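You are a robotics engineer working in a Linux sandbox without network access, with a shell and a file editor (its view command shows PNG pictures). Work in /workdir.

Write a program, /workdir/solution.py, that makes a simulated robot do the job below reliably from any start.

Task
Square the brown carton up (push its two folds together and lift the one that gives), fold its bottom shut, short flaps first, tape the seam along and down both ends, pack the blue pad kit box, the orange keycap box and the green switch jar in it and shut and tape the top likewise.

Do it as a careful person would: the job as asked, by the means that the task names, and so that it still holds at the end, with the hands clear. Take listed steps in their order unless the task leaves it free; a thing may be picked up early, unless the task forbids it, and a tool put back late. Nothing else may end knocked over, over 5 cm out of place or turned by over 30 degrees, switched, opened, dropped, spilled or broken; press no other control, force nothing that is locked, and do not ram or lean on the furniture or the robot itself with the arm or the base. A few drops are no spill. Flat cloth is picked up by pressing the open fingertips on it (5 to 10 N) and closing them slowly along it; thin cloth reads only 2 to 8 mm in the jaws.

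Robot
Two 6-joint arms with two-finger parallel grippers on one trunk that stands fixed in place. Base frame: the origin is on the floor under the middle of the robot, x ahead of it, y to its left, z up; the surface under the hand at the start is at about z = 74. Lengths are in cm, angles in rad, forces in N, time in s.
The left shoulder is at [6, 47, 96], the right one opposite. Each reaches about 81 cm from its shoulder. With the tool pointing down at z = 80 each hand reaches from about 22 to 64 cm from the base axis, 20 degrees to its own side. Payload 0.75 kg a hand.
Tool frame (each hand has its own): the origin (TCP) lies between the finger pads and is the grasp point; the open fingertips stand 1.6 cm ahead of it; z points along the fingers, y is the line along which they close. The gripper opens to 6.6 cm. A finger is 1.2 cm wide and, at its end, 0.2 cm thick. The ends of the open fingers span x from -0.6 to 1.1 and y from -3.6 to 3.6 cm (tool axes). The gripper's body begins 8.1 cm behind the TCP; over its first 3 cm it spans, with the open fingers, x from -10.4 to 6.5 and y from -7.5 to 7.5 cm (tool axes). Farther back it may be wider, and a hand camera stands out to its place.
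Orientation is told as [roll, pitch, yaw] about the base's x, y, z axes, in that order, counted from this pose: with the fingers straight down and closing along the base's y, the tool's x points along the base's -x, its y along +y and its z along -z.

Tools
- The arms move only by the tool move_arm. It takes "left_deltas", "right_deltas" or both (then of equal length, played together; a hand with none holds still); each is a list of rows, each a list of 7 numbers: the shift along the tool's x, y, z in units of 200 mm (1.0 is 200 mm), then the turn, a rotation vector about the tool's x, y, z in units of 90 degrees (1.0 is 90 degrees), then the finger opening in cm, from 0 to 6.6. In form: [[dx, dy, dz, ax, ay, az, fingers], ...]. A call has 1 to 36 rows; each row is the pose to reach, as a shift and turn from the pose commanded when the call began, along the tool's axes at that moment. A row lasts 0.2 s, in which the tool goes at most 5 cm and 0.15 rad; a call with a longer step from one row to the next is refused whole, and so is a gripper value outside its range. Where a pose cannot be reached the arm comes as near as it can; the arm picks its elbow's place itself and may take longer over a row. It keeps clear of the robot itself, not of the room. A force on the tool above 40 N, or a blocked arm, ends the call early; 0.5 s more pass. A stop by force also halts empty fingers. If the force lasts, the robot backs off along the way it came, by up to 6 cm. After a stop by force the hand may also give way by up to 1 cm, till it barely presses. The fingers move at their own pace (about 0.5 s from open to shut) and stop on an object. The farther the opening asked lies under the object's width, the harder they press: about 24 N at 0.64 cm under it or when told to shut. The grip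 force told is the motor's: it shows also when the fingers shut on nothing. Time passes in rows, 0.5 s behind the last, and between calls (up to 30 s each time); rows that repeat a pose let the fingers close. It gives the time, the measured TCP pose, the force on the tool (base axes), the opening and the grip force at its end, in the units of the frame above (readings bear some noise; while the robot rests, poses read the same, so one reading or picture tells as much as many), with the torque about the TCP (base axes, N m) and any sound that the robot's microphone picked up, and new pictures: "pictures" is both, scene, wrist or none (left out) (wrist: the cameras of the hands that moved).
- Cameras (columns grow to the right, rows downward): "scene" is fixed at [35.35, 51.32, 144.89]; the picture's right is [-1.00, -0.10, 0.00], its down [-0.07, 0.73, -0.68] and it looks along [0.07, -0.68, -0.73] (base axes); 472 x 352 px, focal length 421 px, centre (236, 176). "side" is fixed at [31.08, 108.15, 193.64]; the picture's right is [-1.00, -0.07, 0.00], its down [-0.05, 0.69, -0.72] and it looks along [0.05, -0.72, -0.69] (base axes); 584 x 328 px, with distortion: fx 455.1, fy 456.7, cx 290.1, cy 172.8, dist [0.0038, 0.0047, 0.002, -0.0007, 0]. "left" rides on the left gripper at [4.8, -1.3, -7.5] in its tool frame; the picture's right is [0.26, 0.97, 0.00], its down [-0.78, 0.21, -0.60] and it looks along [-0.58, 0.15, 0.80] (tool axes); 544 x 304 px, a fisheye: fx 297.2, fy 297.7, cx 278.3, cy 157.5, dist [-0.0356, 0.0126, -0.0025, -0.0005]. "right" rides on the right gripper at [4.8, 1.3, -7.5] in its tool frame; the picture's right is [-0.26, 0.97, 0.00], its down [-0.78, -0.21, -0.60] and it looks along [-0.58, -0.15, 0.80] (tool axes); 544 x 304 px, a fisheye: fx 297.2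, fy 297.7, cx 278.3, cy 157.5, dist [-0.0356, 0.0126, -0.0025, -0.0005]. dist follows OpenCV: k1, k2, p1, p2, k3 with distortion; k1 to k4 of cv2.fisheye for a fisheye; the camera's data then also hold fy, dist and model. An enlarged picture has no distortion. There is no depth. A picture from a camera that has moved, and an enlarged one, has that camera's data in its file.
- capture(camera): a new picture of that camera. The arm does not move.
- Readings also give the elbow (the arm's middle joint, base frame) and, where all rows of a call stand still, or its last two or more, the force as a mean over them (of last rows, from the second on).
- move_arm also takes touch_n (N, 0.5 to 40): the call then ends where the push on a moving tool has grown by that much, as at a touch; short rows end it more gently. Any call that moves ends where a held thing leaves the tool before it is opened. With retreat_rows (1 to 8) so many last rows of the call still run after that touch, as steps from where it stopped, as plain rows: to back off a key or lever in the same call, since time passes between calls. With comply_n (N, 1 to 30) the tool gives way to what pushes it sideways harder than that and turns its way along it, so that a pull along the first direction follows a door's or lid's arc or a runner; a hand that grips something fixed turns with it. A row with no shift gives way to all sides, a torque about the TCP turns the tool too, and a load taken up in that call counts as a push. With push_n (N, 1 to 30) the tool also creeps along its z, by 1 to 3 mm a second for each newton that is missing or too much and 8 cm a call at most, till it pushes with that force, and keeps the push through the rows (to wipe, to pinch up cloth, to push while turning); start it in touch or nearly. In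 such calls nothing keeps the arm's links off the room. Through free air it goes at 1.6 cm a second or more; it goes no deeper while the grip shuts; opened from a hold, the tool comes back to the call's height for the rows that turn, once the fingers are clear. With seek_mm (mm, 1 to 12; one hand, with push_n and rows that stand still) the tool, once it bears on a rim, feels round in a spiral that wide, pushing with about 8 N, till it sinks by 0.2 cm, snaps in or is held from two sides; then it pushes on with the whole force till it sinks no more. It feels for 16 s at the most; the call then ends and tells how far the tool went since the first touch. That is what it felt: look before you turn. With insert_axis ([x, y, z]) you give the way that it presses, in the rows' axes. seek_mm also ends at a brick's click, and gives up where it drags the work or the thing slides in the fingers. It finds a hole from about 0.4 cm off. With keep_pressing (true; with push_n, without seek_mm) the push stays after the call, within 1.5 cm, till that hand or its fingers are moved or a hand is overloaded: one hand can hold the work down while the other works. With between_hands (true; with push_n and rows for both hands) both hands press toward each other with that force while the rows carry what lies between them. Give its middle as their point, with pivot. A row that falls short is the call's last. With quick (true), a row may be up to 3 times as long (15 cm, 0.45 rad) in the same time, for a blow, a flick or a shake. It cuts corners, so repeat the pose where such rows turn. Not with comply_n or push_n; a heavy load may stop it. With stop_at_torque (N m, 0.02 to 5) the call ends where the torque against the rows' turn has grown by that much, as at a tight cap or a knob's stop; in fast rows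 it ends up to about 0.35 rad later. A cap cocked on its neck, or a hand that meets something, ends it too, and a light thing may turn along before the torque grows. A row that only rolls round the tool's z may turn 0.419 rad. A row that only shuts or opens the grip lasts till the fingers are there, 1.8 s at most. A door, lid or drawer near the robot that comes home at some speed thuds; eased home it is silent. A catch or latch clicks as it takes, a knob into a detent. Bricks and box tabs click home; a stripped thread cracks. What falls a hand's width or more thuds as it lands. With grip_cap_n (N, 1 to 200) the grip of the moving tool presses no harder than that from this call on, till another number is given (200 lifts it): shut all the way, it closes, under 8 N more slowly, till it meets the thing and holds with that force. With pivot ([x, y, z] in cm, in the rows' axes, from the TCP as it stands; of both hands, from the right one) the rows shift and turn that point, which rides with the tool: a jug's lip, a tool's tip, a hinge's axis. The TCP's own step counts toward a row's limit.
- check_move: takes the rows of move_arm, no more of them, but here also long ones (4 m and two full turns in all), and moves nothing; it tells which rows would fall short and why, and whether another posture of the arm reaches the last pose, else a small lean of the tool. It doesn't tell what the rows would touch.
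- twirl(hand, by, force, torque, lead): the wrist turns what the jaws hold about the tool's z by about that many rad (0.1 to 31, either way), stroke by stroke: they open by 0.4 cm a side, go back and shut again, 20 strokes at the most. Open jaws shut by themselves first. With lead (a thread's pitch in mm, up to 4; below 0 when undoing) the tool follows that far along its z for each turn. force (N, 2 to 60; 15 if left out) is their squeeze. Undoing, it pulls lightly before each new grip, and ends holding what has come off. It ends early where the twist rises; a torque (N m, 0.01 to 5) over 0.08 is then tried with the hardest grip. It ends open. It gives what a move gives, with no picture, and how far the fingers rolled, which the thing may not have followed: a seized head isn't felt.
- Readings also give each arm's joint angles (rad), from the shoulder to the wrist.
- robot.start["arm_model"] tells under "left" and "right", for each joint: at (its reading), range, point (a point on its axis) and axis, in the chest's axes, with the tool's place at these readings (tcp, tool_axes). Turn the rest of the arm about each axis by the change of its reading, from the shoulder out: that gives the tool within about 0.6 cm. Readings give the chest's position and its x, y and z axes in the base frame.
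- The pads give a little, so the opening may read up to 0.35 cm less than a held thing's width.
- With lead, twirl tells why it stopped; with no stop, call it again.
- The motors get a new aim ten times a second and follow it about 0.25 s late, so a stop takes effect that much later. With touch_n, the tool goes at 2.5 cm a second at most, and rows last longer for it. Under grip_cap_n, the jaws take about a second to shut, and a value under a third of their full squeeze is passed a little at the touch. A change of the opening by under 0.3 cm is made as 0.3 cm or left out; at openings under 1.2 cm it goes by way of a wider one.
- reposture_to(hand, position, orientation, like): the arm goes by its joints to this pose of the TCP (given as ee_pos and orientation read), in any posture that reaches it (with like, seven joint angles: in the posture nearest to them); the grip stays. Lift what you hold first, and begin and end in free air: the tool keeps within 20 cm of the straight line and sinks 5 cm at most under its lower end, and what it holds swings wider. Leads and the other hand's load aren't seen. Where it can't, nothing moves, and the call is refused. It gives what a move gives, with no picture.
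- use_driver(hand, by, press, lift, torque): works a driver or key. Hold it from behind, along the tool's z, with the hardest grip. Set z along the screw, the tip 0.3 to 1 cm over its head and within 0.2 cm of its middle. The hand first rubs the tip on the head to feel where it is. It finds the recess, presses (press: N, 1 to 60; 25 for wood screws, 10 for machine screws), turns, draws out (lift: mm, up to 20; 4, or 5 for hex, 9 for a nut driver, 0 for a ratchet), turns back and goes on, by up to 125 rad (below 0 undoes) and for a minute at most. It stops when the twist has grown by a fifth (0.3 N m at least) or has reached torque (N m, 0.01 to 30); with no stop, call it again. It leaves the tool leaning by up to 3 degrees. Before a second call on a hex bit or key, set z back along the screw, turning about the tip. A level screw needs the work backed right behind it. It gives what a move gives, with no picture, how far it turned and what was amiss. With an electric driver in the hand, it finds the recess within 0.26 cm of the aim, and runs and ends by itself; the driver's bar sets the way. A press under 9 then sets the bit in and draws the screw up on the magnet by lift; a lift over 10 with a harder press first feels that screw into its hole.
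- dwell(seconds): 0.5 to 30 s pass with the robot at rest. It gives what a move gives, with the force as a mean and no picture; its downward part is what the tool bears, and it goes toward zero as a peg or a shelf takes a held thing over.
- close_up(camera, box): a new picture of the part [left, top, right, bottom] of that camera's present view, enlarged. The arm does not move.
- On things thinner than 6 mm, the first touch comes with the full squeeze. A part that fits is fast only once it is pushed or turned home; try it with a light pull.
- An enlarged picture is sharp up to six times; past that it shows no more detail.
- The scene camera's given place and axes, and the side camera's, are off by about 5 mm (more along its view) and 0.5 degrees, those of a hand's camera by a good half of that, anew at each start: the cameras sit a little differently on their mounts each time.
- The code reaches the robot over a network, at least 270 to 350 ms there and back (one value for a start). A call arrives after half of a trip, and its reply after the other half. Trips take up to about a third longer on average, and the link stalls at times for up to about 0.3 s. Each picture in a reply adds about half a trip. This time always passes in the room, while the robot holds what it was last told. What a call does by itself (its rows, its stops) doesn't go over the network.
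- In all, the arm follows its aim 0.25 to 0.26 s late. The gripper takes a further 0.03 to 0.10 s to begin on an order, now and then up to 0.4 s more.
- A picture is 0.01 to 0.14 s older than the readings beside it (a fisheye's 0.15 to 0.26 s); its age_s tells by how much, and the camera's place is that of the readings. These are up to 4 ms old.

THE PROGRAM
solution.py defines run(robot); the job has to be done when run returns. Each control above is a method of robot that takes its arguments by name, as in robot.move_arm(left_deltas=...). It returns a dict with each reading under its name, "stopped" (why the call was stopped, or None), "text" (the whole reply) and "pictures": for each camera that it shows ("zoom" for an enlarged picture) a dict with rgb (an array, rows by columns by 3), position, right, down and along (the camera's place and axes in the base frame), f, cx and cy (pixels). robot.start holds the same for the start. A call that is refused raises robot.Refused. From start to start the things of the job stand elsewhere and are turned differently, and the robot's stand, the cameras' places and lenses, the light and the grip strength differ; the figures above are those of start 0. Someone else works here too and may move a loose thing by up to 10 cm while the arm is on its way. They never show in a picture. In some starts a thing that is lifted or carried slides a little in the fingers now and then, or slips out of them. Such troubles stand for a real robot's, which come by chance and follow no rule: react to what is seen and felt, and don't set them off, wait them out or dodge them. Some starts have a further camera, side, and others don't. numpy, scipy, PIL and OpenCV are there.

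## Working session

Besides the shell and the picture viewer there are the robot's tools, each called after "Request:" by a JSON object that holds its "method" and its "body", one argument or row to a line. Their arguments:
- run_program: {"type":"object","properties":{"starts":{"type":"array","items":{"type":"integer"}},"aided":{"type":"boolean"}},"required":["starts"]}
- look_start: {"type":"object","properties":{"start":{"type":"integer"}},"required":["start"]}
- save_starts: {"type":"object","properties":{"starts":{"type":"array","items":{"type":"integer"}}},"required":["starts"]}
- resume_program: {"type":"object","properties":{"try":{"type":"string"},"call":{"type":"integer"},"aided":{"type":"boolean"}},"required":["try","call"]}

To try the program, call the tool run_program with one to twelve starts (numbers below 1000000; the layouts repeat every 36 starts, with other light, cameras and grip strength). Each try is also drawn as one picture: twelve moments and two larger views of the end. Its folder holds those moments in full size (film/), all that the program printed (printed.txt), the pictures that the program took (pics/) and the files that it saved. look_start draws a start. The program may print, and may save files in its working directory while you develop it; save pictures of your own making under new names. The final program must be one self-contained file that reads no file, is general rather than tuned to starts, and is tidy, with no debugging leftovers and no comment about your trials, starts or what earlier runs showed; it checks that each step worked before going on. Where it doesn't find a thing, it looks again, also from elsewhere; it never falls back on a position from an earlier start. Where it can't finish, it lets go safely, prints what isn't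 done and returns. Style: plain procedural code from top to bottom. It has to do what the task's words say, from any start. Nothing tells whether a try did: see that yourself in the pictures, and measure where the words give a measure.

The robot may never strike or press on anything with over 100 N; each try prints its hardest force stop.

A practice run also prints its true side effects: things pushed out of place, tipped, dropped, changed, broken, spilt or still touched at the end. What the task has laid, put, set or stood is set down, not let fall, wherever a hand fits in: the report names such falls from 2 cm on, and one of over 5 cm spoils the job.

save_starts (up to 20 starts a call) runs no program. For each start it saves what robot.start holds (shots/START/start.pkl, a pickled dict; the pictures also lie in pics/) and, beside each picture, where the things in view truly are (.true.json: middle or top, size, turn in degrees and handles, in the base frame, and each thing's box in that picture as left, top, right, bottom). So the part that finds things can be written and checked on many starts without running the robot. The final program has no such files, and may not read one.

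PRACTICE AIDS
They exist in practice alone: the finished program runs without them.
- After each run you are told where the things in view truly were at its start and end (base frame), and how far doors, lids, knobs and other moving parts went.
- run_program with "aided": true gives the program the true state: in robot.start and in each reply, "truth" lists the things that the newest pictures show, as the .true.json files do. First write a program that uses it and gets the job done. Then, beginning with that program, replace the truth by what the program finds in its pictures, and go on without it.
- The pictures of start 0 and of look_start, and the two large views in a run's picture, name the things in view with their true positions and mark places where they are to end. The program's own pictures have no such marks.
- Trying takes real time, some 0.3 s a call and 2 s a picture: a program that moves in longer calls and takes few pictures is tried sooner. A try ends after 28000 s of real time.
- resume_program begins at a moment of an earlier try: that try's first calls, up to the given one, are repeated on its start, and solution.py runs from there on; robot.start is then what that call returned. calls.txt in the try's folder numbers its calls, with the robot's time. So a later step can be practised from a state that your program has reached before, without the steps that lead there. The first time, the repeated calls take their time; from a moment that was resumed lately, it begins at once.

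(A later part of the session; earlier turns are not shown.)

```bash
cd /workdir && cat src/b_vision.py
```

```text
# ---------------------------------------------------------------- pictures

BLUR = 0.5
WARM_TINTS = np.array([(0.06, 0), (0.2, 0.19), (0.33, 0.2), (0.39, 0.53), (0.63, 0.55), (0.7, 0.39)])
FINGER = np.array([(x, y, z) for z, xs, ys in ((1.8, (-0.4, 1.2), (-0.25, 0.5)), (-5.4, (-2.9, 3.4), (0.3, 3.6))) for x in xs for y in ys])


def ramp(x, zero, one):
    return np.clip((x - zero) / (one - zero), 0, 1)


def project(view, points):
    local = (points - view['place']) @ view['axes']
    return view['centre'] + view['f'] * local[..., :2] / np.maximum(local[..., 2:], 0.5)


def on_plane(view, pixels, z):
    rays = np.concatenate([(pixels - view['centre']) / view['f'], np.ones_like(pixels[..., :1])], -1) @ view['axes'].T
    return view['place'] + rays * (z - view['place'][2]) / np.minimum(rays[..., 2:], -0.02)


def sample(image, pixels):
    if not pixels.size:
        return np.zeros(pixels.shape[:-1] + image.shape[2:])
    flat = np.clip(pixels, -9, 9999).reshape(-1, 2).astype(np.float32)
    rows = np.resize(flat, (len(flat) // 1000 + 1, 1000, 2))
    values = cv2.remap(image, rows, None, cv2.INTER_LINEAR).reshape(-1, *image.shape[2:])
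    return values[:len(flat)].reshape(*pixels.shape[:-1], *image.shape[2:])


def cover(view, parts, scale=1.0):
    """The mask of these convex parts in the view."""
    mask = np.zeros(np.round(np.array(view['seen'].shape) * scale).astype(int), np.uint8)
    for part in parts:
        cv2.fillConvexPoly(mask, cv2.convexHull(np.round(16 * (scale * (project(view, part) + 0.5) - 0.5)).astype(np.int32)), 1, shift=4)
    return mask


def grain(view, parts):
    """The size of a pixel on these parts."""
    return np.linalg.norm(np.vstack(parts).mean(0) - view['place']) / view['f']


def blobs(shows):
    mask = cv2.morphologyEx((shows > 0.5).astype(np.uint8), cv2.MORPH_CLOSE, np.ones((5, 5)))
    return cv2.findContours(mask, cv2.RETR_EXTERNAL, cv2.CHAIN_APPROX_SIMPLE)[0]


def solid(shows):
    """A colour's map with the print inside its patches filled in."""
    shows = shows.astype(np.float32)
    for blob in blobs(shows):
        cv2.fillConvexPoly(shows, cv2.convexHull(blob), 1)
    return shows


def make_view(name, reply):
    """A picture without distortion, its camera, and for each colour a map of where it shows.

    The tints a and b are the logarithms of red over green and of green over blue. Where red is overexposed, b tells a.
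    """
    picture = reply['pictures'][name]
    rgb, f, centre = picture['rgb'].astype(np.float32), picture['f'], vec(picture['cx'], picture['cy']) - 0.5
    seen = np.ones(rgb.shape[:2], np.float32)
    view = dict(name=name, place=vec(*picture['position']), axes=np.column_stack([picture[k] for k in ('right', 'down', 'along')]), f=f)
    if picture.get('model') == 'fisheye':
        lens = np.array([[f, 0, centre[0]], [0, picture['fy'], centre[1]], [0, 0, 1]])
        centre = vec(360, 200)
        maps = cv2.fisheye.initUndistortRectifyMap(lens, vec(*picture['dist']), np.eye(3), np.array([[f, 0, 360], [0, f, 200], [0, 0, 1.0]]), (720, 400), cv2.CV_32FC1)
        rgb, seen = cv2.remap(rgb, *maps, cv2.INTER_CUBIC, borderMode=cv2.BORDER_REPLICATE).clip(0, 255), cv2.remap(seen, *maps, cv2.INTER_NEAREST)
    view.update(centre=centre, seen=seen, pivot=view['place'], tool=view['axes'], error=S['error'][name], doubt=S['doubt'][name])
    if name in HANDS:
        p, r = reading(reply, name)
        view.update(pivot=p, tool=r)
        seen[cover(view, [p + ((FINGER + (0, reply[name + '_opening'] / 2, 0)) * (1, side, 1)) @ r.T for side in (-1, 1)]) > 0] = 0
    logs = np.log(cv2.GaussianBlur(rgb, (0, 0), 0.8) + 4)
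    light, a, b = logs.mean(2), logs[..., 0] - logs[..., 1], logs[..., 1] - logs[..., 2]
    pale = (seen > 0) & (light > 4.7) & (np.hypot(a, b - 0.05) < 0.18)
    grey = pale & (rgb.max(2) < 252)
    if grey.sum() > S['white'].get(name, (0,))[0]:
        S['white'][name] = (grey.sum(), np.median(a[grey]), np.median(b[grey]), np.median(light[pale]))
    _, a0, b0, light0 = S['white'].get(name, (0, 0, 0.05, 5.3))
    a, b, light = a - a0, b - b0, light - light0
    burnt = logs[..., 0] > np.log(246)
    a[burnt], b[burnt] = np.maximum(a, np.interp(b, *WARM_TINTS.T))[burnt], np.maximum(b, 0)[burnt]
    dark = cv2.morphologyEx(((light < -1.05) & (abs(cv2.blur(a, (3, 3))) < 0.13)).astype(np.uint8), cv2.MORPH_OPEN, np.ones((3, 3)))
    red, amber = ramp(a - b, 0.2, 0.4) * ramp(a, 0.3, 0.45), ramp(a, 0.26, 0.34) * ramp(b - a, 0.1, 0.2) * ramp(b, 0.45, 0.6)
    view.update(rgb=cv2.GaussianBlur(rgb, (0, 0), 0.6), light=light, a=a, b=b, clear=seen * (1 - dark), red=red, gun=np.maximum(red, amber),
                tape=np.maximum(ramp(light, -0.8, -1.2), ramp(a, 0.36, 0.48)), any=np.ones_like(a),
                brown=ramp(a, 0.09, 0.18) * ramp(b, 0.1, 0.22) * ramp(a, 0.52, 0.42) * (1 - dark),
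                orange=solid(seen * ramp(a, 0.22, 0.32) * ramp(1.2 * a - b, -0.04, 0.03) * ramp(b - 0.45 * a, 0, 0.06)),
                blue=solid(seen * ramp(a, -0.12, -0.26) * ramp(b, 0.02, -0.08)), green=ramp(a, -0.15, -0.3) * ramp(b, 0.1, 0.25))
    return view


def look(*cameras):
    return [make_view(name, S['reply'] | {'pictures': S['robot'].capture(camera=name)['pictures']}) for name in cameras]


def corrected(view, error):
    """The view with its camera turned about the hand, or itself, and shifted."""
    m = view['tool'] @ Rot.from_rotvec(np.radians(error[:3])).as_matrix() @ view['tool'].T
    return view | dict(axes=m @ view['axes'], place=view['pivot'] + m @ (view['place'] - view['pivot']) + error[3:])


# ---------------------------------------------------------------- fitting a model's edges to pictures

def block(origin, *sides):
    return origin + np.array([(i, j, k) for i in (0, 1) for j in (0, 1) for k in (0, 1)]) @ np.array(sides)


def drum(centre, axis, radius):
    ring = axes(axis, vec(0.6, 0.5, 0.62)) @ np.array([way(a) for a in range(0, 360, 18)]).T
    return np.vstack([centre + radius * ring.T + side * axis / 2 for side in (-1, 1)])


def hidden(view, points, parts, owner=-1):
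    """Which points lie behind a part other than their own."""
    rays, behind = points - view['place'], False
    for k, part in enumerate(parts):
        planes = ConvexHull(part).equations
        slope, room = rays @ planes[:, :3].T, -planes[:, :3] @ view['place'] - planes[:, 3]
        reach = room / np.where(abs(slope) < 1e-9, 1e-9, slope)
        enter, leave = np.where(slope < 0, reach, 0).max(-1), np.where(slope >= 0, reach, 9).min(-1)
        behind |= (owner != k) & (enter < leave) & (enter < 1 - 0.1 / np.linalg.norm(rays, axis=-1))
    return behind


def contours(view, parts, spacing=5):
    """Points on the parts' visible contours: as blends of two corners, with their outward normal, and whether they are on the whole's outline."""
    corners, starts = np.vstack(parts), np.cumsum([0] + [len(part) for part in parts])
    pixels, sides = project(view, corners), []
    for k in range(len(parts)):
        hull = starts[k] + cv2.convexHull(pixels[starts[k]:starts[k + 1]].astype(np.float32), returnPoints=False).ravel()
        sides += [(i, j, k) for i, j in zip(hull, np.roll(hull, -1))]
    sides = np.array(sides)
    spans = pixels[sides[:, 1]] - pixels[sides[:, 0]]
    counts = np.minimum(np.linalg.norm(spans, axis=1) / spacing + 0.6, 60).astype(int)
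    side = np.repeat(np.arange(len(sides)), counts)
    t = ((np.arange(len(side)) - (np.cumsum(counts) - counts)[side] + 0.5) / counts[side])[:, None]
    ends, owner, normal = sides[side, :2], sides[side, 2], spans[side, ::-1] * (1, -1) / np.linalg.norm(spans[side], axis=1, keepdims=True)
    spots = corners[ends[:, 0]] * (1 - t) + corners[ends[:, 1]] * t
    points = project(view, spots)
    keep = (sample(view['clear'], points) > 0.9) & ~hidden(view, spots, parts, owner)
    mask = cover(view, parts)
    outer = sample(mask, points + 2.5 * normal) + sample(mask, points + 5 * normal) == 0
    return dict(ends=ends[keep], t=t[keep], owner=owner[keep], normal=normal[keep], outer=outer[keep], pixels=points[keep])


def match_edges(view, points, colours, reach):
    """For each contour point the best edge along its normal: how far off it is and how sure."""
    steps = np.arange(-reach - 3, reach + 4)
    lines = points['pixels'][:, None] + steps[:, None] * points['normal'][:, None]
    rgb, clear, own = sample(view['rgb'], lines), sample(view['clear'], lines), np.zeros(lines.shape[:2])
    for colour in set(colours):
        mine = np.array(colours)[points['owner']] == colour
        own[mine] = sample(view[colour], lines[mine])
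    change = np.linalg.norm(rgb[:, 4:-2] - rgb[:, 2:-4], axis=2)
    sharp = ramp(change / (rgb.mean((1, 2))[:, None] + 30), 0.04, 0.3)
    peak = (change >= np.roll(change, 1, 1)) & (change >= np.roll(change, -1, 1))
    fitting = np.where((points['outer'] & (np.array(colours)[points['owner']] != 'any'))[:, None], ramp(own[:, :-6] - own[:, 6:], 0.1, 0.7), 0.6 * own[:, :-6] * own[:, 6:])
    sure = sharp * peak * fitting * clear[:, :-6] * clear[:, 6:]
    sure[:, [0, -1]] = 0
    n, best = np.arange(len(sure)), np.argmax(sure * np.exp(-0.7 * (steps[3:-3] / reach) ** 2), axis=1).clip(1, 2 * reach - 1)
    before, top, after = (change[n, best + k] for k in (-1, 0, 1))
    return steps[3:-3][best] + BLUR + ((after - before) / (4 * top - 2 * before - 2 * after + 1e-6)).clip(-0.5, 0.5), sure[n, best]


def best_shift(view, parts, colour, reach):
    """The shift in the picture, by up to reach cm, at which the parts best cover a patch of this colour; and how well they do."""
    inside = cover(view, parts, 0.25).astype(np.float32)
    rim = cv2.dilate(inside, np.ones((7, 7))) - inside
    x, y, w, h = cv2.boundingRect((inside + rim).astype(np.uint8))
    if not w:
        return np.zeros(2), 0.0
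    shows = cv2.resize((2 * view[colour] - 1) * view['clear'], inside.shape[::-1], interpolation=cv2.INTER_AREA)
    n = int(reach / grain(view, parts) / 4)
    scores = cv2.matchTemplate(np.pad(shows, n)[y:y + h + 2 * n, x:x + w + 2 * n], (inside - 0.7 * rim)[y:y + h, x:x + w], cv2.TM_CCORR)
    spot = np.unravel_index(scores.argmax(), scores.shape)
    return 4.0 * (vec(*spot[::-1]) - n), scores.max() * (4 * grain(view, parts)) ** 2


def solve(views, model, state, prior, spread, targets):
    """Least squares over the model's values and each camera's error, so that the contour points come onto their targets."""
    free, n = np.flatnonzero(spread > 0), len(state) - 6 * len(views)

    def residuals(x):
        state[free] = x
        corners, out = np.vstack(model(state[:n])), [(x - prior[free]) / spread[free]]
        for k, (view, (points, goal, weight)) in enumerate(zip(views, targets)):
            moved = corners[points['ends'][:, 0]] * (1 - points['t']) + corners[points['ends'][:, 1]] * points['t']
            miss = np.sum((project(corrected(view, state[n + 6 * k:n + 6 * k + 6]), moved) - goal) * points['normal'], 1)
            out.append(miss * weight)
        return np.concatenate(out)

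    state[free] = least_squares(residuals, state[free], x_scale=spread[free], max_nfev=3).x


def fit(views, model, colours, guess, spread, search=0, errors=None, capture=2.0):
    """Moves the model until its contours lie on the pictures' edges. Gives its values, the share of its outline that was found, and the cameras' errors."""
    n = len(guess)
    prior = np.concatenate([guess] + [view['error'] for view in views])
    spread = np.concatenate([spread] + [view['doubt'] for view in views])
    state = prior.copy() if errors is None else np.concatenate([guess, np.ravel(errors)])
    widest = min(capture / min(grain(view, model(guess)) for view in views), 48)
    for reach in [0] * bool(search) + [r for r in (48, 34, 22, 14, 9, 6) if r < 1.2 * widest] + [4, 3]:
        parts, targets, found, total = model(state[:n]), [], 0, 1e-6
        for view, error in zip(views, state[n:].reshape(-1, 6)):
            view = corrected(view, error)
            points = contours(view, parts)
            if reach:
                off, sure = match_edges(view, points, colours, reach)
                goal, weight = points['pixels'] + off[:, None] * points['normal'], np.sqrt(sure / (1 + (2.5 * off / reach) ** 2)) / (0.6 * reach)
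                hits = (sure > 0.2) * (abs(off) < max(1.6, 0.15 / grain(view, parts)))
                found, total = found + np.sum(hits * points['outer']), total + np.sum(points['outer'])
            else:
                shift, score = best_shift(view, parts, colours[0], search)
                goal, weight = points['pixels'] + shift, points['outer'] * (score > 0) / 20
            targets.append((points, goal, weight))
        solve(views, model, state, prior, spread, targets)
    return state[:n], found / total, state[n:].reshape(-1, 6)


# ---------------------------------------------------------------- the carton

def carton_parts(c, u, w, angle, flaps):
    """Walls and flaps of the carton about its middle; the flaps at its +w end, short ones first, have these angles, those at the other end the last one."""
    n = np.cross(w, u)
    slant = WIDTH * (cos(angle) * u + sin(angle) * n)
    a = c - (LENGTH * u + slant) / 2
    sides = [(a + slant, -slant), (a + LENGTH * u, slant), (a + LENGTH * u + slant, -LENGTH * u), (a, LENGTH * u)]
    walls, upper, lower = [], [], []
    for k, (start, side) in enumerate(sides):
        out, half = unit(np.cross(side, w)), WALL / 2 - BOARD * (k < 2)
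        walls.append(block(start - half * w, side, 2 * half * w, BOARD * out))
        start, side = start + 0.3 * unit(side), side - 0.6 * unit(side)
        for parts, end, bend in ((upper, w, flaps[k]), (lower, -w, flaps[4])):
            parts.append(block(start + half * end, side, (FLAP - 0.1 * (k < 2)) * (cos(bend) * end - sin(bend) * out), BOARD * (cos(bend) * out + sin(bend) * end)))
    return walls + upper + lower


def lying(x):
    """The tube on its front wall: that wall's middle, its direction, and the angle at the left fold."""
    u = way(x[2])
    return carton_parts(at(x, TABLE + BOARD) + WIDTH / 2 * (cos(x[3]) * u + sin(x[3]) * UP), u, np.cross(u, UP), x[3], np.zeros(5))


def standing(x):
    """The carton on end: middle, seam direction, shear, angles of the near, far, left and right flap, and of those below."""
    rise = FLAP if x[8] < 45 else BOARD
    return carton_parts(at(x, TABLE + rise + WALL / 2), way(x[2]), UP, x[3], x[4:])
```

```bash
cd /workdir && cat src/b_find.py
```

```text
# ---------------------------------------------------------------- finding things

BROWN = ['brown'] * 12


def calibrated(view):
    return corrected(view, view['error'])


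def edginess(view, parts, colours):
    """How much of the parts' contours lies on edges of the picture."""
    off, sure = match_edges(view, contours(view, parts), colours, 4)
    return 10 * grain(view, parts) * np.sum(sure * np.exp(-(off / 2.5) ** 2) - 0.12)


def agreement(views, parts, colours):
    """How well the parts explain the pictures: by the area of their colour that they cover and by their edges."""
    return sum(np.sum(((2 * v[colours[0]] - 1) * v['clear'])[cover(v, parts) > 0]) * grain(v, parts) ** 2 + edginess(v, parts, colours) for v in views)


def best_fit(views, model, colours, fits):
    return max(fits, key=lambda found: agreement(list(map(corrected, views, found[2])), model(found[0]), colours))


def best_place(views, parts, colour, reach):
    """How well the parts cover patches of this colour in all views, at their best shift over the table by up to reach cm; and that shift."""
    z, n, scores = np.vstack(parts)[:, 2].mean(), int(2 * reach), 0
    for view in views:
        shadows = [2 * on_plane(view, project(view, part), z)[:, :2].clip(-99, 149) for part in parts]
        low = np.floor(np.vstack(shadows).min(0)) - 4
        size = (np.vstack(shadows).max(0) - low + 5).astype(int)
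        inside = np.zeros(size[::-1], np.float32)
        for shadow in shadows:
            cv2.fillConvexPoly(inside, cv2.convexHull(np.round(shadow - low).astype(np.int32)), 1)
        cells = np.stack(np.meshgrid(*((low[k] + np.arange(-n, size[k] + n)) / 2 for k in (0, 1)), z), -1)[:, :, 0]
        shows = sample((2 * view[colour] - 1) * view['clear'], project(view, cells))
        scores += cv2.matchTemplate(shows, 1.7 * inside - 0.7 * cv2.dilate(inside, np.ones((7, 7))), cv2.TM_CCORR)
    return scores.max(), (vec(*np.unravel_index(scores.argmax(), scores.shape)[::-1]) - n) / 2


def locate(views, model, colours, guesses, spread, search, tries=1):
    """Fits the model from the most promising guesses; gives the best fit."""
    placed = [(*best_place(list(map(calibrated, views)), model(x), colours[0], search), x) for x in guesses]
    starts = [np.r_[x[:2] + shift, x[2:]] for _, shift, x in sorted(placed, key=lambda p: -p[0])[:tries]]
    return best_fit(views, model, colours, [fit(views, model, colours, x, spread, min(search, 5)) for x in starts])


def learn(views, errors):
    """Keeps what a good fit has shown of the errors of the hands' cameras."""
    for view, error in zip(views, errors):
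        name = view['name']
        if name in HANDS:
            known = S['doubt'][name][0] < 2
            S['error'][name] = (S['error'][name] + (0.3 if known else 1) * (error - S['error'][name])) * vec(1, 1, 1, 0, 0, 0)
            S['doubt'][name] = vec(1.3, 1.3, 1.3, 0.4, 0.4, 0.4)


def see_tube(views, c, yaws, search):
    fits = [locate(views, lying, BROWN, [np.r_[c[:2], yaw, angle] for yaw in yaws], vec(8, 8, 12, 25), search) for angle in (2, 15, 30, 45, 65, 90, 110)]
    return best_fit(views, lying, BROWN, fits)


def flap_angle(views, x, k):
    """The angle at which flap k best explains the pictures: by its free edge, by its outline, and by being bright where it faces up."""
    angles = np.arange(-60, 140 if k < 6 else 96, 3.0)
    others = [part for i, part in enumerate(standing(x)) if i != k and not (k > 5 and i in (4, 5) and x[i] > 60)]
    flaps = np.array([standing(np.r_[x[:k], angle, x[k + 1:]])[k] for angle in angles])[:, :, None, None]
    hinge, side, length, thick = flaps[:, 0], *(flaps[:, i] - flaps[:, 0] for i in (4, 2, 1))
    grid = hinge + thick / 2 + np.linspace(0.06, 0.94, 12)[:, None, None] * side + vec(0.15, 0.35, 0.55, 0.75, 0.9, 1)[:, None] * length
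    score = np.zeros(len(angles))
    for view in views:
        pixels, rays = project(view, grid), grid - view['place']
        seen = (sample(view['clear'], pixels) > 0.9) & ~hidden(view, grid, others)
        facing = np.sum(thick * rays, -1) / np.linalg.norm(rays, axis=-1) / BOARD
        brown, lit = sample(view['brown'], pixels), ramp(sample(view['light'], pixels), -0.75, -0.45)
        shade = abs(lit - ramp(-np.sign(facing) * thick[..., 2] / BOARD, 0.1, 0.45))
        face = np.where(sample(cover(view, others), pixels), 0.4 * (brown - 1), 2 * brown - 1) - 0.6 * shade * brown
        across = (pixels[:, -1, -1] - pixels[:, 0, -1])[:, None, None, ::-1] * (1, -1)
        line = np.log(sample(view['rgb'], pixels[:, :, -1:] + across / np.linalg.norm(across, axis=-1, keepdims=True) * np.arange(-3, 4)[:, None]) + 8)
        step = np.linalg.norm(line[:, :, 2:] - line[:, :, :-2], axis=-1) * vec(0.6, 0.9, 1, 0.9, 0.6)
        score += np.sum((face * seen * abs(facing))[..., :-1], (1, 2)) * 0.4 + np.sum((ramp(step.max(-1), 0.04, 0.3) - 0.35) * seen[..., -1], 1)
    return angles[score.argmax()]


def see_standing(views, c, f, flaps, below, search):
    """The standing carton with the angles of its upper flaps; the short ones only while the long ones leave them in sight."""
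    guesses = [np.r_[c[:2], heading(f) + yaw, 90 + shear, flaps, below] for yaw in range(-21, 22, 7) for shear in (0, -9)]
    loose = min(flaps) < 90
    x, share, errors = locate(views, standing, BROWN, guesses, np.r_[5, 5, 10, 5, [4 * loose] * 4, 0], search)
    for _ in range(3 * loose):
        before = x.copy()
        for k in (6, 7, 4, 5):
            if k > 5 or max(x[6:8]) < 25:
                x[k] = flap_angle(list(map(corrected, views, errors)), x, k)
        changed = abs(x - before).max() > 8
        x, share, errors = fit(views, standing, BROWN, x, vec(5, 5, 10, 5, 2, 2, 2, 2, 0), 0, errors, 2 * (changed or share < 0.6))
        if not changed:
            break
    return x, share, errors


def shows_inside(views, c, f, name):
    """Whether a thing's colour shows in the open carton, more vividly than shaded card does."""
    l = np.cross(UP, f)
    floor, mouth = (block(at(c, TABLE + z) - LENGTH / 2 * f - WIDTH / 2 * l, LENGTH * f, WIDTH * l, height * UP) for z, height in ((1, 6), (WALL, 0.5)))
    areas = [np.sum((v[name.split()[0]] > 0.6) * (abs(cv2.blur(v['a'], (3, 3)) - 0.08) > 0.34) * cover(v, [floor]) * cover(v, [mouth]) * v['clear'])
             * grain(v, [floor]) ** 2 for v in views]
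    log('     inside', name[:4], np.array(areas))  #dev
    return max(areas) > 3


def onto_carton(view, carton):
    """A close view of the shut carton, corrected by the carton's edges."""
    view = view | dict(doubt=vec(6, 6, 6, 1.2, 1.2, 1.2))
    starts = [view['error'] / 2 + vec(x, y, 0, 0, 0, 0) for x in (-5, 0, 5) for y in range(-12, 13, 4)]
    fits = [fit([view], lambda x: carton, BROWN, np.zeros(1), np.zeros(1), 0, start) for start in starts]
    return corrected(view, best_fit([view], lambda x: carton, BROWN, fits)[2][0])


def tape_marks(views, x):
    """How clearly tape shows, in the best view, at stations down the far end, along the seam and down the near end."""
    parts, f, l = standing(x), way(x[2]), way(x[2] + 90)
    top, end, wall = at(x, np.vstack(parts)[:, 2].max()), (LENGTH / 2 + BOARD + 0.1) * f, way(x[2] + x[3])
    down = np.arange(1.3, 4.4, 1)[:, None] * UP
    across = vec(-4.6, -4, -3.4, -1.6, -1.2, -0.8, 0.8, 1.2, 1.6, 3.4, 4, 4.6)[:, None]
    marks = []
    for stations, side in ((top + end - down, wall), (top + np.linspace(10.2, -10.2, 25)[:, None] * f, l), (top - end - down, wall)):
        grid, best = stations[:, None] + across * side, np.zeros(len(stations))
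        for view in views:
            pixels = project(view, grid)
            seen = np.all((sample(view['seen'], pixels) > 0.9) & ~hidden(view, grid, parts), 1)
            tints = sample(cv2.blur(np.dstack([view[k] for k in ('light', 'a', 'b')]), (5, 5)), pixels).reshape(-1, 4, 3, 3).mean(2)
            for level in np.moveaxis(tints @ vec((1, 2, 0), (0, 1, 1)).T, -1, 0):
                best = np.maximum(best, seen * np.minimum(level[:, 1] - level[:, 0], level[:, 2] - level[:, 3]))
        marks.append(best)
    return marks


def patches(view, colour, z, smallest, largest):
    """The places, at this height, of the patches of a colour whose area lies between these bounds."""
    view = calibrated(view)
    outlines = [on_plane(view, blob[:, 0].astype(float), z)[:, :2].astype(np.float32) for blob in blobs(view[colour] * view['seen'])]
    spots = [vec(*cv2.minAreaRect(c)[0]) for c in outlines if smallest < cv2.contourArea(c) < largest]
    return [p for p in spots if 15 < p[0] < 75 and abs(p[1]) < 75]


def filled(views, parts, colour):
    """How much of the parts is in sight, in square cm, and the share of it that has their colour."""
    weights = [cover(v, parts) * v['clear'] * grain(v, parts) ** 2 for v in views]
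    area = sum(w.sum() for w in weights)
    return area, sum((w * v[colour]).sum() for w, v in zip(weights, views)) / (area + 1e-6)


def item_model(size):
    length, width, height = size
    if length == width:
        return lambda x: [drum(at(x, TABLE + height - LID / 2), LID * UP, width / 2)]
    return lambda x: [block(at(x, TABLE) - (length * way(x[2]) + width * way(x[2] + 90)) / 2, length * way(x[2]), width * way(x[2] + 90), height * UP)]


def see_item(view, name, spots, yaws, sizes, search):
    """The best fit of a thing near one of these spots: its place, direction and size as it lies; None if there is no good one."""
    colour, fits = name.split()[0], []
    for size in sizes:
        model, boxy = item_model(size), size[0] > size[1]
        for p in spots:
            guesses = [np.r_[p[:2], yaw] for yaw in (yaws if boxy else [0])]
            x, share, errors = locate([view], model, [colour], guesses, vec(20, 20, 20 * boxy), search)
            seen = [corrected(view, errors[0])]
            area, full = filled(seen, model(x), colour)
            log('     item', name[:4], size, x, round(share, 2), round(area), round(full, 2), round(agreement(seen, model(x), [colour]))) if DEV.get('v') else None  #dev
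            if share > 0.5 and full > 0.55 and area > 0.3 * size[0] * size[1]:
                fits.append((share * area * full, at(x, TABLE), way(x[2]), size))
    return max(fits, key=lambda f: f[0])[1:] if fits else None


def spot_item(view, name):
    length, width, height = ITEMS[name]
    spots = [p for p in patches(view, name.split()[0], TABLE + height * 0.8, 0.3 * length * width, 3 * length * width) if p[1] > -25]
    sizes = [(length, width, height)] + [(length, height, width)] * (length > width)
    return see_item(view, name, spots, range(0, 180, 15), sizes, 2)


def lying_gun(x, side=0):
    """The tape gun as it lies on its plate (side 0), on edge (90, -90), or with the plate on top (180), which hides most of the roll."""
    r = turn(UP, x[2]) @ turn(way(90), {90: -6, -90: -20}.get(side, 0)) @ turn(way(0), side)
    parts = held_gun(r @ GUN_ROLLER, r)
    for k in (2, 4) if side == 180 else ():
        parts[k] += np.maximum(2.5 - parts[k] @ r[:, 1:2], 0) * r[:, 1]
    shift = at(x, TABLE - np.vstack(parts)[:, 2].min())
    return [part + shift for part in parts]


def see_gun(view, guesses, search, side=0, close=False):
    """The best fit of the gun that lies on this side, from close by of its handle alone: its merit, place, direction and side; None if it is poor."""
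    def model(x):
        return [lying_gun(x, side)[k] for k in ([5] if close else [5, 2, 4])]

    x, share, errors = locate([view], model, ['red'] if close else ['gun'] * 3, guesses, vec(20, 20, 20), search, 2)
    if side == 180 and not close:
        x, share, errors = locate([view], lambda x: model(x)[:1], ['red'], [x + (0, 0, yaw) for yaw in (-10, 0, 10)], vec(20, 20, 20), 4)
    view, parts = corrected(view, errors[0]), lying_gun(x, side)
    (area, full), roll = filled([view], parts[5:], 'red'), np.prod(filled([view], parts[2:3], 'gun'))
    shown = cover(view, model(x) + parts[1:2] * (side != 180)) > cover(view, parts[3:4]) * (side == 180)
    merit = np.sum((2 * view['gun'] - 1) * view['clear'] * shown) * grain(view, parts) ** 2 + edginess(view, parts, ['any'] * 5 + ['red'])
    log('     gun', side, x, round(share, 2), round(area), round(full, 2), round(roll), round(merit)) if DEV.get('v') else None  #dev
    return (merit, at(x, TABLE), way(x[2]), side) if share > 0.4 and full > 0.58 and area > 12 and (close or roll > 7) else None


def red_patches(view):
    return [at(p, TABLE) for p in patches(view, 'red', TABLE + 4, 9, 130) if p[1] < 0]


def spot_gun(view):
    """The gun's place, its direction and the side that it lies on."""
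    guesses, fits = [np.r_[p[:2], yaw] for p in red_patches(view) for yaw in range(-180, 180, 10)], []
    for side in (0, 180, 90, -90):
        if guesses and all(found[0] < 195 for found in fits):
            fits += filter(None, [see_gun(view, guesses, 9, side)])
    return max(fits, key=lambda found: found[0])[1:] if fits else None


def bare_table(views):
    """A map, two cells to the cm, of where some view shows nothing but the table's top for a cm around."""
    cells = np.stack(np.meshgrid(np.arange(200) / 2, np.arange(300) / 2 - 75, TABLE, indexing='ij'), -1)[:, :, 0]
    bare = np.zeros((200, 300), np.uint8)
    for view in map(calibrated, views):
        rough = cv2.morphologyEx(view['light'], cv2.MORPH_GRADIENT, np.ones((3, 3)))
        plain = view['seen'] * (np.hypot(view['a'], view['b']) < 0.11) * (view['light'] > -0.65) * (rough < 0.12)
        bare |= cv2.erode((sample(cv2.erode(plain.astype(np.float32), np.ones((2, 2))), project(view, cells)) > 0.9).astype(np.uint8), np.ones((3, 3)))
    return cv2.morphologyEx(bare, cv2.MORPH_OPEN, np.ones((3, 3)))


def table_edge(bare):
    return np.percentile(np.argmax(np.r_[bare[24:80, 50:230], np.ones((1, 180))], 0), 15) / 2 + 11.3


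def held_gun(roller, r):
    """The roller, the run of tape up to the roll, the roll and the side plate."""
    def slab(corners, z0, z1):
        return roller + np.array([vec(x, y, z) - GUN_ROLLER for x, y in corners for z in (z0, z1)]) @ r.T

    return [drum(roller, 4.9 * r[:, 2], 1.1), slab([(13.1, -5.5), (13.2, -5.5), (8.3, 3.5), (8.4, 3.5)], -2.4, 2.4),
            drum(roller + r @ (GUN_ROLL - GUN_ROLLER), 4.8 * r[:, 2], 5.45),
            slab([(-3.8, -3.1), (-3.8, 2.5), (6.7, 2.5), (14.4, -4.7), (14, -5.6)], -2.85, -2.55),
            drum(roller + r @ (GUN_ROLL - GUN_ROLLER), 4.95 * r[:, 2], 3.9), slab([(x, y) for x in (-15.3, -2.6) for y in (-2.75, -0.7)], -1.65, 1.65)]


def hand_error(view, carton, l):
    """How the hand is truly turned and shifted, by its close view along the carton's half open flaps; not at all where the view does not tell."""
    view, edges = view | dict(doubt=vec(4, 4, 4, 1.2, 1.2, 0.8), clear=view['seen']), ['any'] * 12
    starts = [np.r_[view['error'][:3] + vec(x, y, 0), shift * l] for x in (-4, 0, 4) for y in (-5, 0, 5) for shift in (-1.5, 0, 1.5)]
    fits = [fit([view], lambda x: carton, edges, np.zeros(1), np.zeros(1), 0, start, 1.6) for start in starts]
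    _, share, errors = max(fits, key=lambda found: (1 + found[1]) * edginess(corrected(view, found[2][0]), carton, edges))
    log('     hand share', round(share, 2))  #dev
    return errors[0] * (share > 0.5)


def onto_seam(view, c, f, top):
    """The view from just above the shut carton, corrected by the carton's edges and by its seam, bare or taped."""
    l, middle = np.cross(UP, f), at(c, top)
    box = [block(middle - LENGTH / 2 * f - 7.85 * l, LENGTH * f, 15.7 * l, -WALL * UP)]
    view = corrected(view, fit([view | dict(doubt=vec(2.5, 2.5, 2.5, 0.3, 0.3, 0.2))], lambda x: box, BROWN, np.zeros(1), np.zeros(1))[2][0])
    near, far, a = np.meshgrid(np.arange(-2.5, 2.5, 0.05), np.arange(-2.5, 2.5, 0.1), np.arange(-10, 10, 0.4))
    line = middle + a[..., None] * f + (near + (far - near) * (a + 10) / 20)[..., None] * l
    groove = ramp(cv2.morphologyEx(view['light'], cv2.MORPH_BLACKHAT, np.ones((13, 13))), 0.04, 0.6) * view['seen']
    score = sample(groove, project(view, line)) - 0.004 * (near ** 2 + far ** 2)
    for side in (-l, l):
        inner, outer = (project(view, line + k * side) for k in (2.25, 2.55))
        score += 0.5 * ramp(sample(view['b'], inner) - sample(view['b'], outer), 0.04, 0.3) * sample(view['clear'], inner) * sample(view['clear'], outer)
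    best = np.unravel_index(score.sum(2).argmax(), score.shape[:2])
    m = turn(UP, -np.degrees((far[best][0] - near[best][0]) / 20))
    return view | dict(place=middle + m @ (view['place'] - middle - (near[best][0] + far[best][0]) / 2 * l), axes=m @ view['axes'],
                       error=np.zeros(6), doubt=np.zeros(6), clear=view['seen'])


def swung(roller, r, f, x):
    """The held gun's roller and axes after a shift and after turns about the grip, sideways and along the seam."""
    l, grip = np.cross(UP, f), roller + r @ (GUN_GRIP - GUN_ROLLER)
    m = turn(f, x[3]) @ turn(l, x[4])
    return grip + m @ (roller - grip) + x[0] * f + x[1] * l + x[2] * UP, m @ r


def edge_maps(view):
    """For each of eight directions, how sharply the picture changes along it."""
    gx, gy = (cv2.Sobel(np.log(view['rgb'] + 30), cv2.CV_32F, k, 1 - k) for k in (1, 0))
    return np.array([ramp(np.linalg.norm(gx * cos(a) + gy * sin(a), axis=2), 0.15, 1) - 0.2 for a in np.arange(8) * 22.5]) * view['clear']


def slide(maps, layers, pixels, reach):
    """The sum of these layers of the maps at these pixels, for every second shift by up to reach pixels."""
    down, right = np.mgrid[-reach:reach + 1:2, -reach:reach + 1:2][..., None] + pixels.T[::-1, None, None].astype(int)
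    return maps[layers, down.clip(0, maps.shape[1] - 1), right.clip(0, maps.shape[2] - 1)].sum(2)


def onto_side(view, carton):
    """The view of the carton's left side, corrected by the carton's edges; and the share of them that was found."""
    view = view | dict(doubt=vec(4, 4, 4, 1.3, 0.7, 0.7), clear=view['seen'])
    edges, wall, flap = ['any'] * 12, carton[2], carton[6]
    hinge = flap[1] + np.linspace(0.1, 0.9, 20)[:, None] * (flap[5] - flap[1])

    def merit(found):
        v = corrected(view, found[2][0])
        above, below = (project(v, hinge + 0.9 * unit(side)) for side in (flap[3] - flap[1], wall[1] - wall[3]))
        shade = ramp(sample(v['light'], above) - sample(v['light'], below), 0, 0.3) * sample(v['brown'], above) * sample(v['seen'], below)
        return (1 + found[1]) * edginess(v, carton, edges) + 60 * shade.mean()

    def settled(start):
        return fit([view], lambda x: carton, edges, np.zeros(1), np.zeros(1), 0, start, 1.6)

    best = max((settled(view['error'] + vec(x, y, 0, 0, 0, 0)) for x in (-4, 0, 4) for y in range(-8, 9, 2)), key=merit)
    _, share, errors = max([best] + [settled(best[2][0] + np.r_[0, 0, 0, 1.5 * way(a)]) for a in range(0, 360, 60)], key=merit)
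    return corrected(view, errors[0]) | dict(error=np.zeros(6), doubt=np.zeros(6)), share


def see_from_side(view, roller, r, f):
    """Where the held gun is, by a view of its side; it may have swung in the fingers."""
    def model(x):
        return held_gun(*swung(roller, r, f, x))

    colours, edges, red, starts = ['any'] * 4 + ['red'] * 2, edge_maps(view), (view['red'] - 0.3) * view['clear'], []
    for x in [vec(0, 0, 0, swing, lean) for swing in range(-16, 17, 4) for lean in np.arange(-10, 10.1, 2.5)]:
        parts = model(x)
        points, spots = contours(view, parts), 4 * np.argwhere(cover(view, parts[4:], 0.25) > cover(view, parts[3:4], 0.25))[:, ::-1] + 1
        scores = slide(edges, np.round(heading(points['normal'].T) / 22.5).astype(int) % 8, points['pixels'], 40) + 0.3 * slide(red[None], 0, spots, 40)
        shift = 2 * vec(*np.unravel_index(scores.argmax(), scores.shape)[::-1]) - 40
        x[:3] = np.array([f, np.cross(UP, f), UP]) @ view['axes'][:, :2] @ shift * grain(view, parts)
        starts.append((scores.max(), x))
    fits = [fit([view], model, colours, x, vec(0.7, 1.2, 0.7, 4, 3), 0, None, 0.8) for _, x in sorted(starts, key=lambda start: -start[0])[:4]]
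    x, share, _ = max(fits, key=lambda found: edginess(view, model(found[0]), colours))
    return swung(roller, r, f, x), share


def see_from_front(view, roller, r, f, swings):
    """Where the held gun is, by a view along the seam; it may have swung sideways in the fingers by these angles."""
    def model(x):
        return held_gun(*swung(roller, r, f, x))[:4]

    colours = ['tape'] * 4
    x = max((vec(0, 0, h, swing, 0) for swing in swings for h in (-0.5, 0, 0.5)), key=lambda x: agreement([view], model(x), colours))
    return swung(roller, r, f, fit([view], model, colours, x, vec(0.4, 1, 0.6, 3, 1.5), 0, None, 0.9)[0])
```

```bash
cd /workdir && cat pick.py sheet.py | head -50; python3 pick.py runs/111_start235 3 008_left 009_right 010_scene 015_left 016_right 021_left 022_right; grep -h '^edge' runs/1[01]?_start*/log.txt runs/099*/log.txt | awk '{printf "%s/%s ", $2, $3}'
```

```text
import sys
from PIL import Image, ImageDraw
d=sys.argv[1]; names=sys.argv[3:]; C=int(sys.argv[2]); W,H=480,290
s=Image.new('RGB',(C*W,H*((len(names)+C-1)//C)))
for i,n in enumerate(names):
    im=Image.open(f'runs/{d}/pics/{n}.png').convert('RGB').resize((W,H)); ImageDraw.Draw(im).text((4,4),n,fill=(255,255,0)); s.paste(im,((i%C)*W,(i//C)*H))
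s.save('/tmp/sheet.png')
import sys,glob
from PIL import Image, ImageDraw
d,pat,cols,w=sys.argv[1],sys.argv[2],int(sys.argv[3]),int(sys.argv[4])
fs=sorted(glob.glob(d+'/'+pat))
if len(sys.argv)>5: fs=eval('fs['+sys.argv[5]+']')
ims=[Image.open(f).convert('RGB') for f in fs]
h=int(w*ims[0].height/ims[0].width); rows=-(-len(ims)//cols)
S=Image.new('RGB',(w*cols,h*rows))
for i,(f,m) in enumerate(zip(fs,ims)):
    m=m.resize((w,h)); ImageDraw.Draw(m).text((3,3),f.split('/')[-1],fill=(255,255,0)); S.paste(m,((i%cols)*w,(i//cols)*h))
S.save('/tmp/sheet.png')
28.3/28 16.3/18 26.8/28 14.8/18 18.3/18 23.8/23 23.8/23 16.8/19 21.3/23 22.3/23 28.8/28 22.8/23 22.8/23 18.8/33 24.3/23 19.3/18 26.3/28 18.8/18 22.3/23 21.3/23 19.8/18 28.3/28 18.3/18 20.3/18 21.3/23 19.3/18 27.8/28 18.3/18 20.8/18 16.8/18 24.3/23 24.3/23 23.3/23 29.3/28 18.3/18 18.8/18 Traceback (most recent call last):
  File "/workdir/pick.py", line 6, in <module>
    im=Image.open(f'runs/{d}/pics/{n}.png').convert('RGB').resize((W,H)); ImageDraw.Draw(im).text((4,4),n,fill=(255,255,0)); s.paste(im,((i%C)*W,(i//C)*H))
       ~~~~~~~~~~^^^^^^^^^^^^^^^^^^^^^^^^^^
    fp = builtins.open(filename, "rb")
FileNotFoundError: [Errno 2] No such file or directory: 'runs/runs/111_start235/pics/008_left.png'
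```

```bash
cd /workdir && python3 pick.py 111_start235 3 008_left 009_right 010_scene 015_left 016_right 021_left 022_right; grep -n EDGES src/*.py | head; cat vt.py | head -70; ls t8*.py; grep -l table_edge t*.py
```

```text
src/b_truth.py:4:EDGES = [23,28,18,18,28,18,28,18,18,23,23,19,23,23,28,23,23,23,28,33,19,18,23,18,18,28,18,23,23,18,28,18,18,18,23,23]
src/c_job.py:102:    log('edge', S['edge'], EDGES[int(os.getcwd().split('start')[-1]) % 36])  #dev
src/t_x.py:11:    S['edge'] = EDGES[int(os.getcwd().split('start')[-1]) % 36]
# offline vision test helpers
import sys,glob,pickle,time,os
from dm import montage
src=''.join(open(f'/workdir/src/{p}.py').read() for p in ('a_motion','b_vision','b_find','c_job') if os.path.exists(f'/workdir/src/{p}.py'))
exec(compile(src,'lib','exec'))
np.set_printoptions(precision=1,suppress=True,linewidth=200)
DOUBT={'scene':np.full(6,.3),'left':vec(2.5,2.5,2.5,.4,.4,.4),'right':vec(2.5,2.5,2.5,.4,.4,.4)}; DEV={}
_t=open('/workdir/src/b_truth.py').read()
import re
for fn in ('box_truth','shear','flap_truth'): exec(re.search(r'def %s\(.*?\n\n\n'%fn,_t,re.S).group(0))
def runs(pat='06[45]_*'): return sorted(glob.glob('/workdir/runs/'+pat))
def files(run,pat): return sorted(glob.glob(f'{run}/data/*_{pat}.pkl'),key=lambda f:int(f.split('/')[-1].split('_')[0]))
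def reply_of(d):
    r={'pictures':d['pics']}
    for h in HANDS:
        p,R=d['pose'][h]; r[h+'_ee_pos']=p; r[h+'_orientation']=Rot.from_matrix(R@DOWN_AXES).as_euler('xyz'); r[h+'_opening']=d['opening'][h]
    return r
def load(f,cams=None):
    d=pickle.load(open(f,'rb')); r=reply_of(d); S['reply']=r; S['mount']=d['mount']; S.setdefault('T',{}).update(d['truth'])
    d['views']=[make_view(c,r) for c in d['pics'] if not cams or c in cams]; d['tag']=f.split('/')[3][-3:]+' '+f.split('/')[-1][:-4]
    return d
def fresh(run):
    S.clear(); S.update(white={},T={},error={k:np.zeros(6) for k in DOUBT},doubt=dict(DOUBT))
    for f in files(run,'survey?'): load(f)
def draw(view,parts,colours=None,bg=None,crop=True):
    im=(view['rgb'] if bg is None else np.dstack([view[bg]*255]*3)).astype(np.uint8).copy(); im[view['clear']<.5]=(im[view['clear']<.5]*.5+np.array([0,0,70])).astype(np.uint8)
    im=cv2.resize(im,None,fx=2,fy=2); P=contours(view,parts); off,sure=match_edges(view,P,colours or ['brown']*len(parts),3)
    for p,o,s,k in zip(P['pixels'],P['outer'],sure,off): cv2.circle(im,tuple(np.round(p*2+.5).astype(int)),2,((0,255,0) if o else (0,200,255)) if s>.2 and abs(k)<1.6 else ((255,0,0) if o else (255,0,255)),-1)
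    if crop and len(P['pixels']):
        m=((P['pixels'].min(0)+P['pixels'].max(0))).astype(int); h=max(int(np.ptp(P['pixels'],axis=0).max())+30,60)
        im=cv2.resize(cv2.getRectSubPix(im,(2*h,2*h),tuple(m.astype(float))),(400,400),interpolation=cv2.INTER_AREA)
    return im
def true_carton(d):
    T=d['truth']; c,u,n,w=box_truth(T); th=shear(T)
    if abs(w[2])<.5: return lying,np.r_[(c-7.5*cos(th)*u)[:2],heading(u),th]
    f=way(-14+wrap(heading(u)+14,180)); sh=th if np.cross(u,n)[2]>0 else 180-th
    return standing,np.r_[c[:2],heading(f),sh,flap_truth(T,f),0 if w[2]<0 else 90]
def true_gun(d,f):
    g=d['truth'].get('red tape gun'); l=np.cross(UP,f); F=np.column_stack([f,l,UP]); e=F.T@(vec(*g['handles'][0])-vec(*g['centre']))
    le=np.degrees(np.arctan2(-e[0],e[2]))-10.6; side=np.degrees(np.arcsin(e[1]/9.35))
    return vec(*g['centre']),F@turn((1,0,0),-side)@turn((0,1,0),-le)@np.array([[0,1,0],[0,0,-1],[-1,0,0.]]),le,side
def calib(run):
    fresh(run); d=load(files(run,'tube')[0]); m,tr=true_carton(d); x,sh,E=fit(d['views'],m,BROWN,tr,vec(8,8,12,10),4); learn(d['views'],E)
def reload(f,cams=None):
    d=pickle.load(open(f,'rb')); S.update({k:(dict(v) if isinstance(v,dict) else v) for k,v in d['S'].items() if v is not None}); S['gun']=d['gun']; return load(f,cams)
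def nth(run,n): return glob.glob(f'/workdir/runs/{run}/data/{n:02d}_*.pkl')[0]
log=print
t8.py
t80.py
t81.py
t82.py
t83.py
t13.py
t82.py
```

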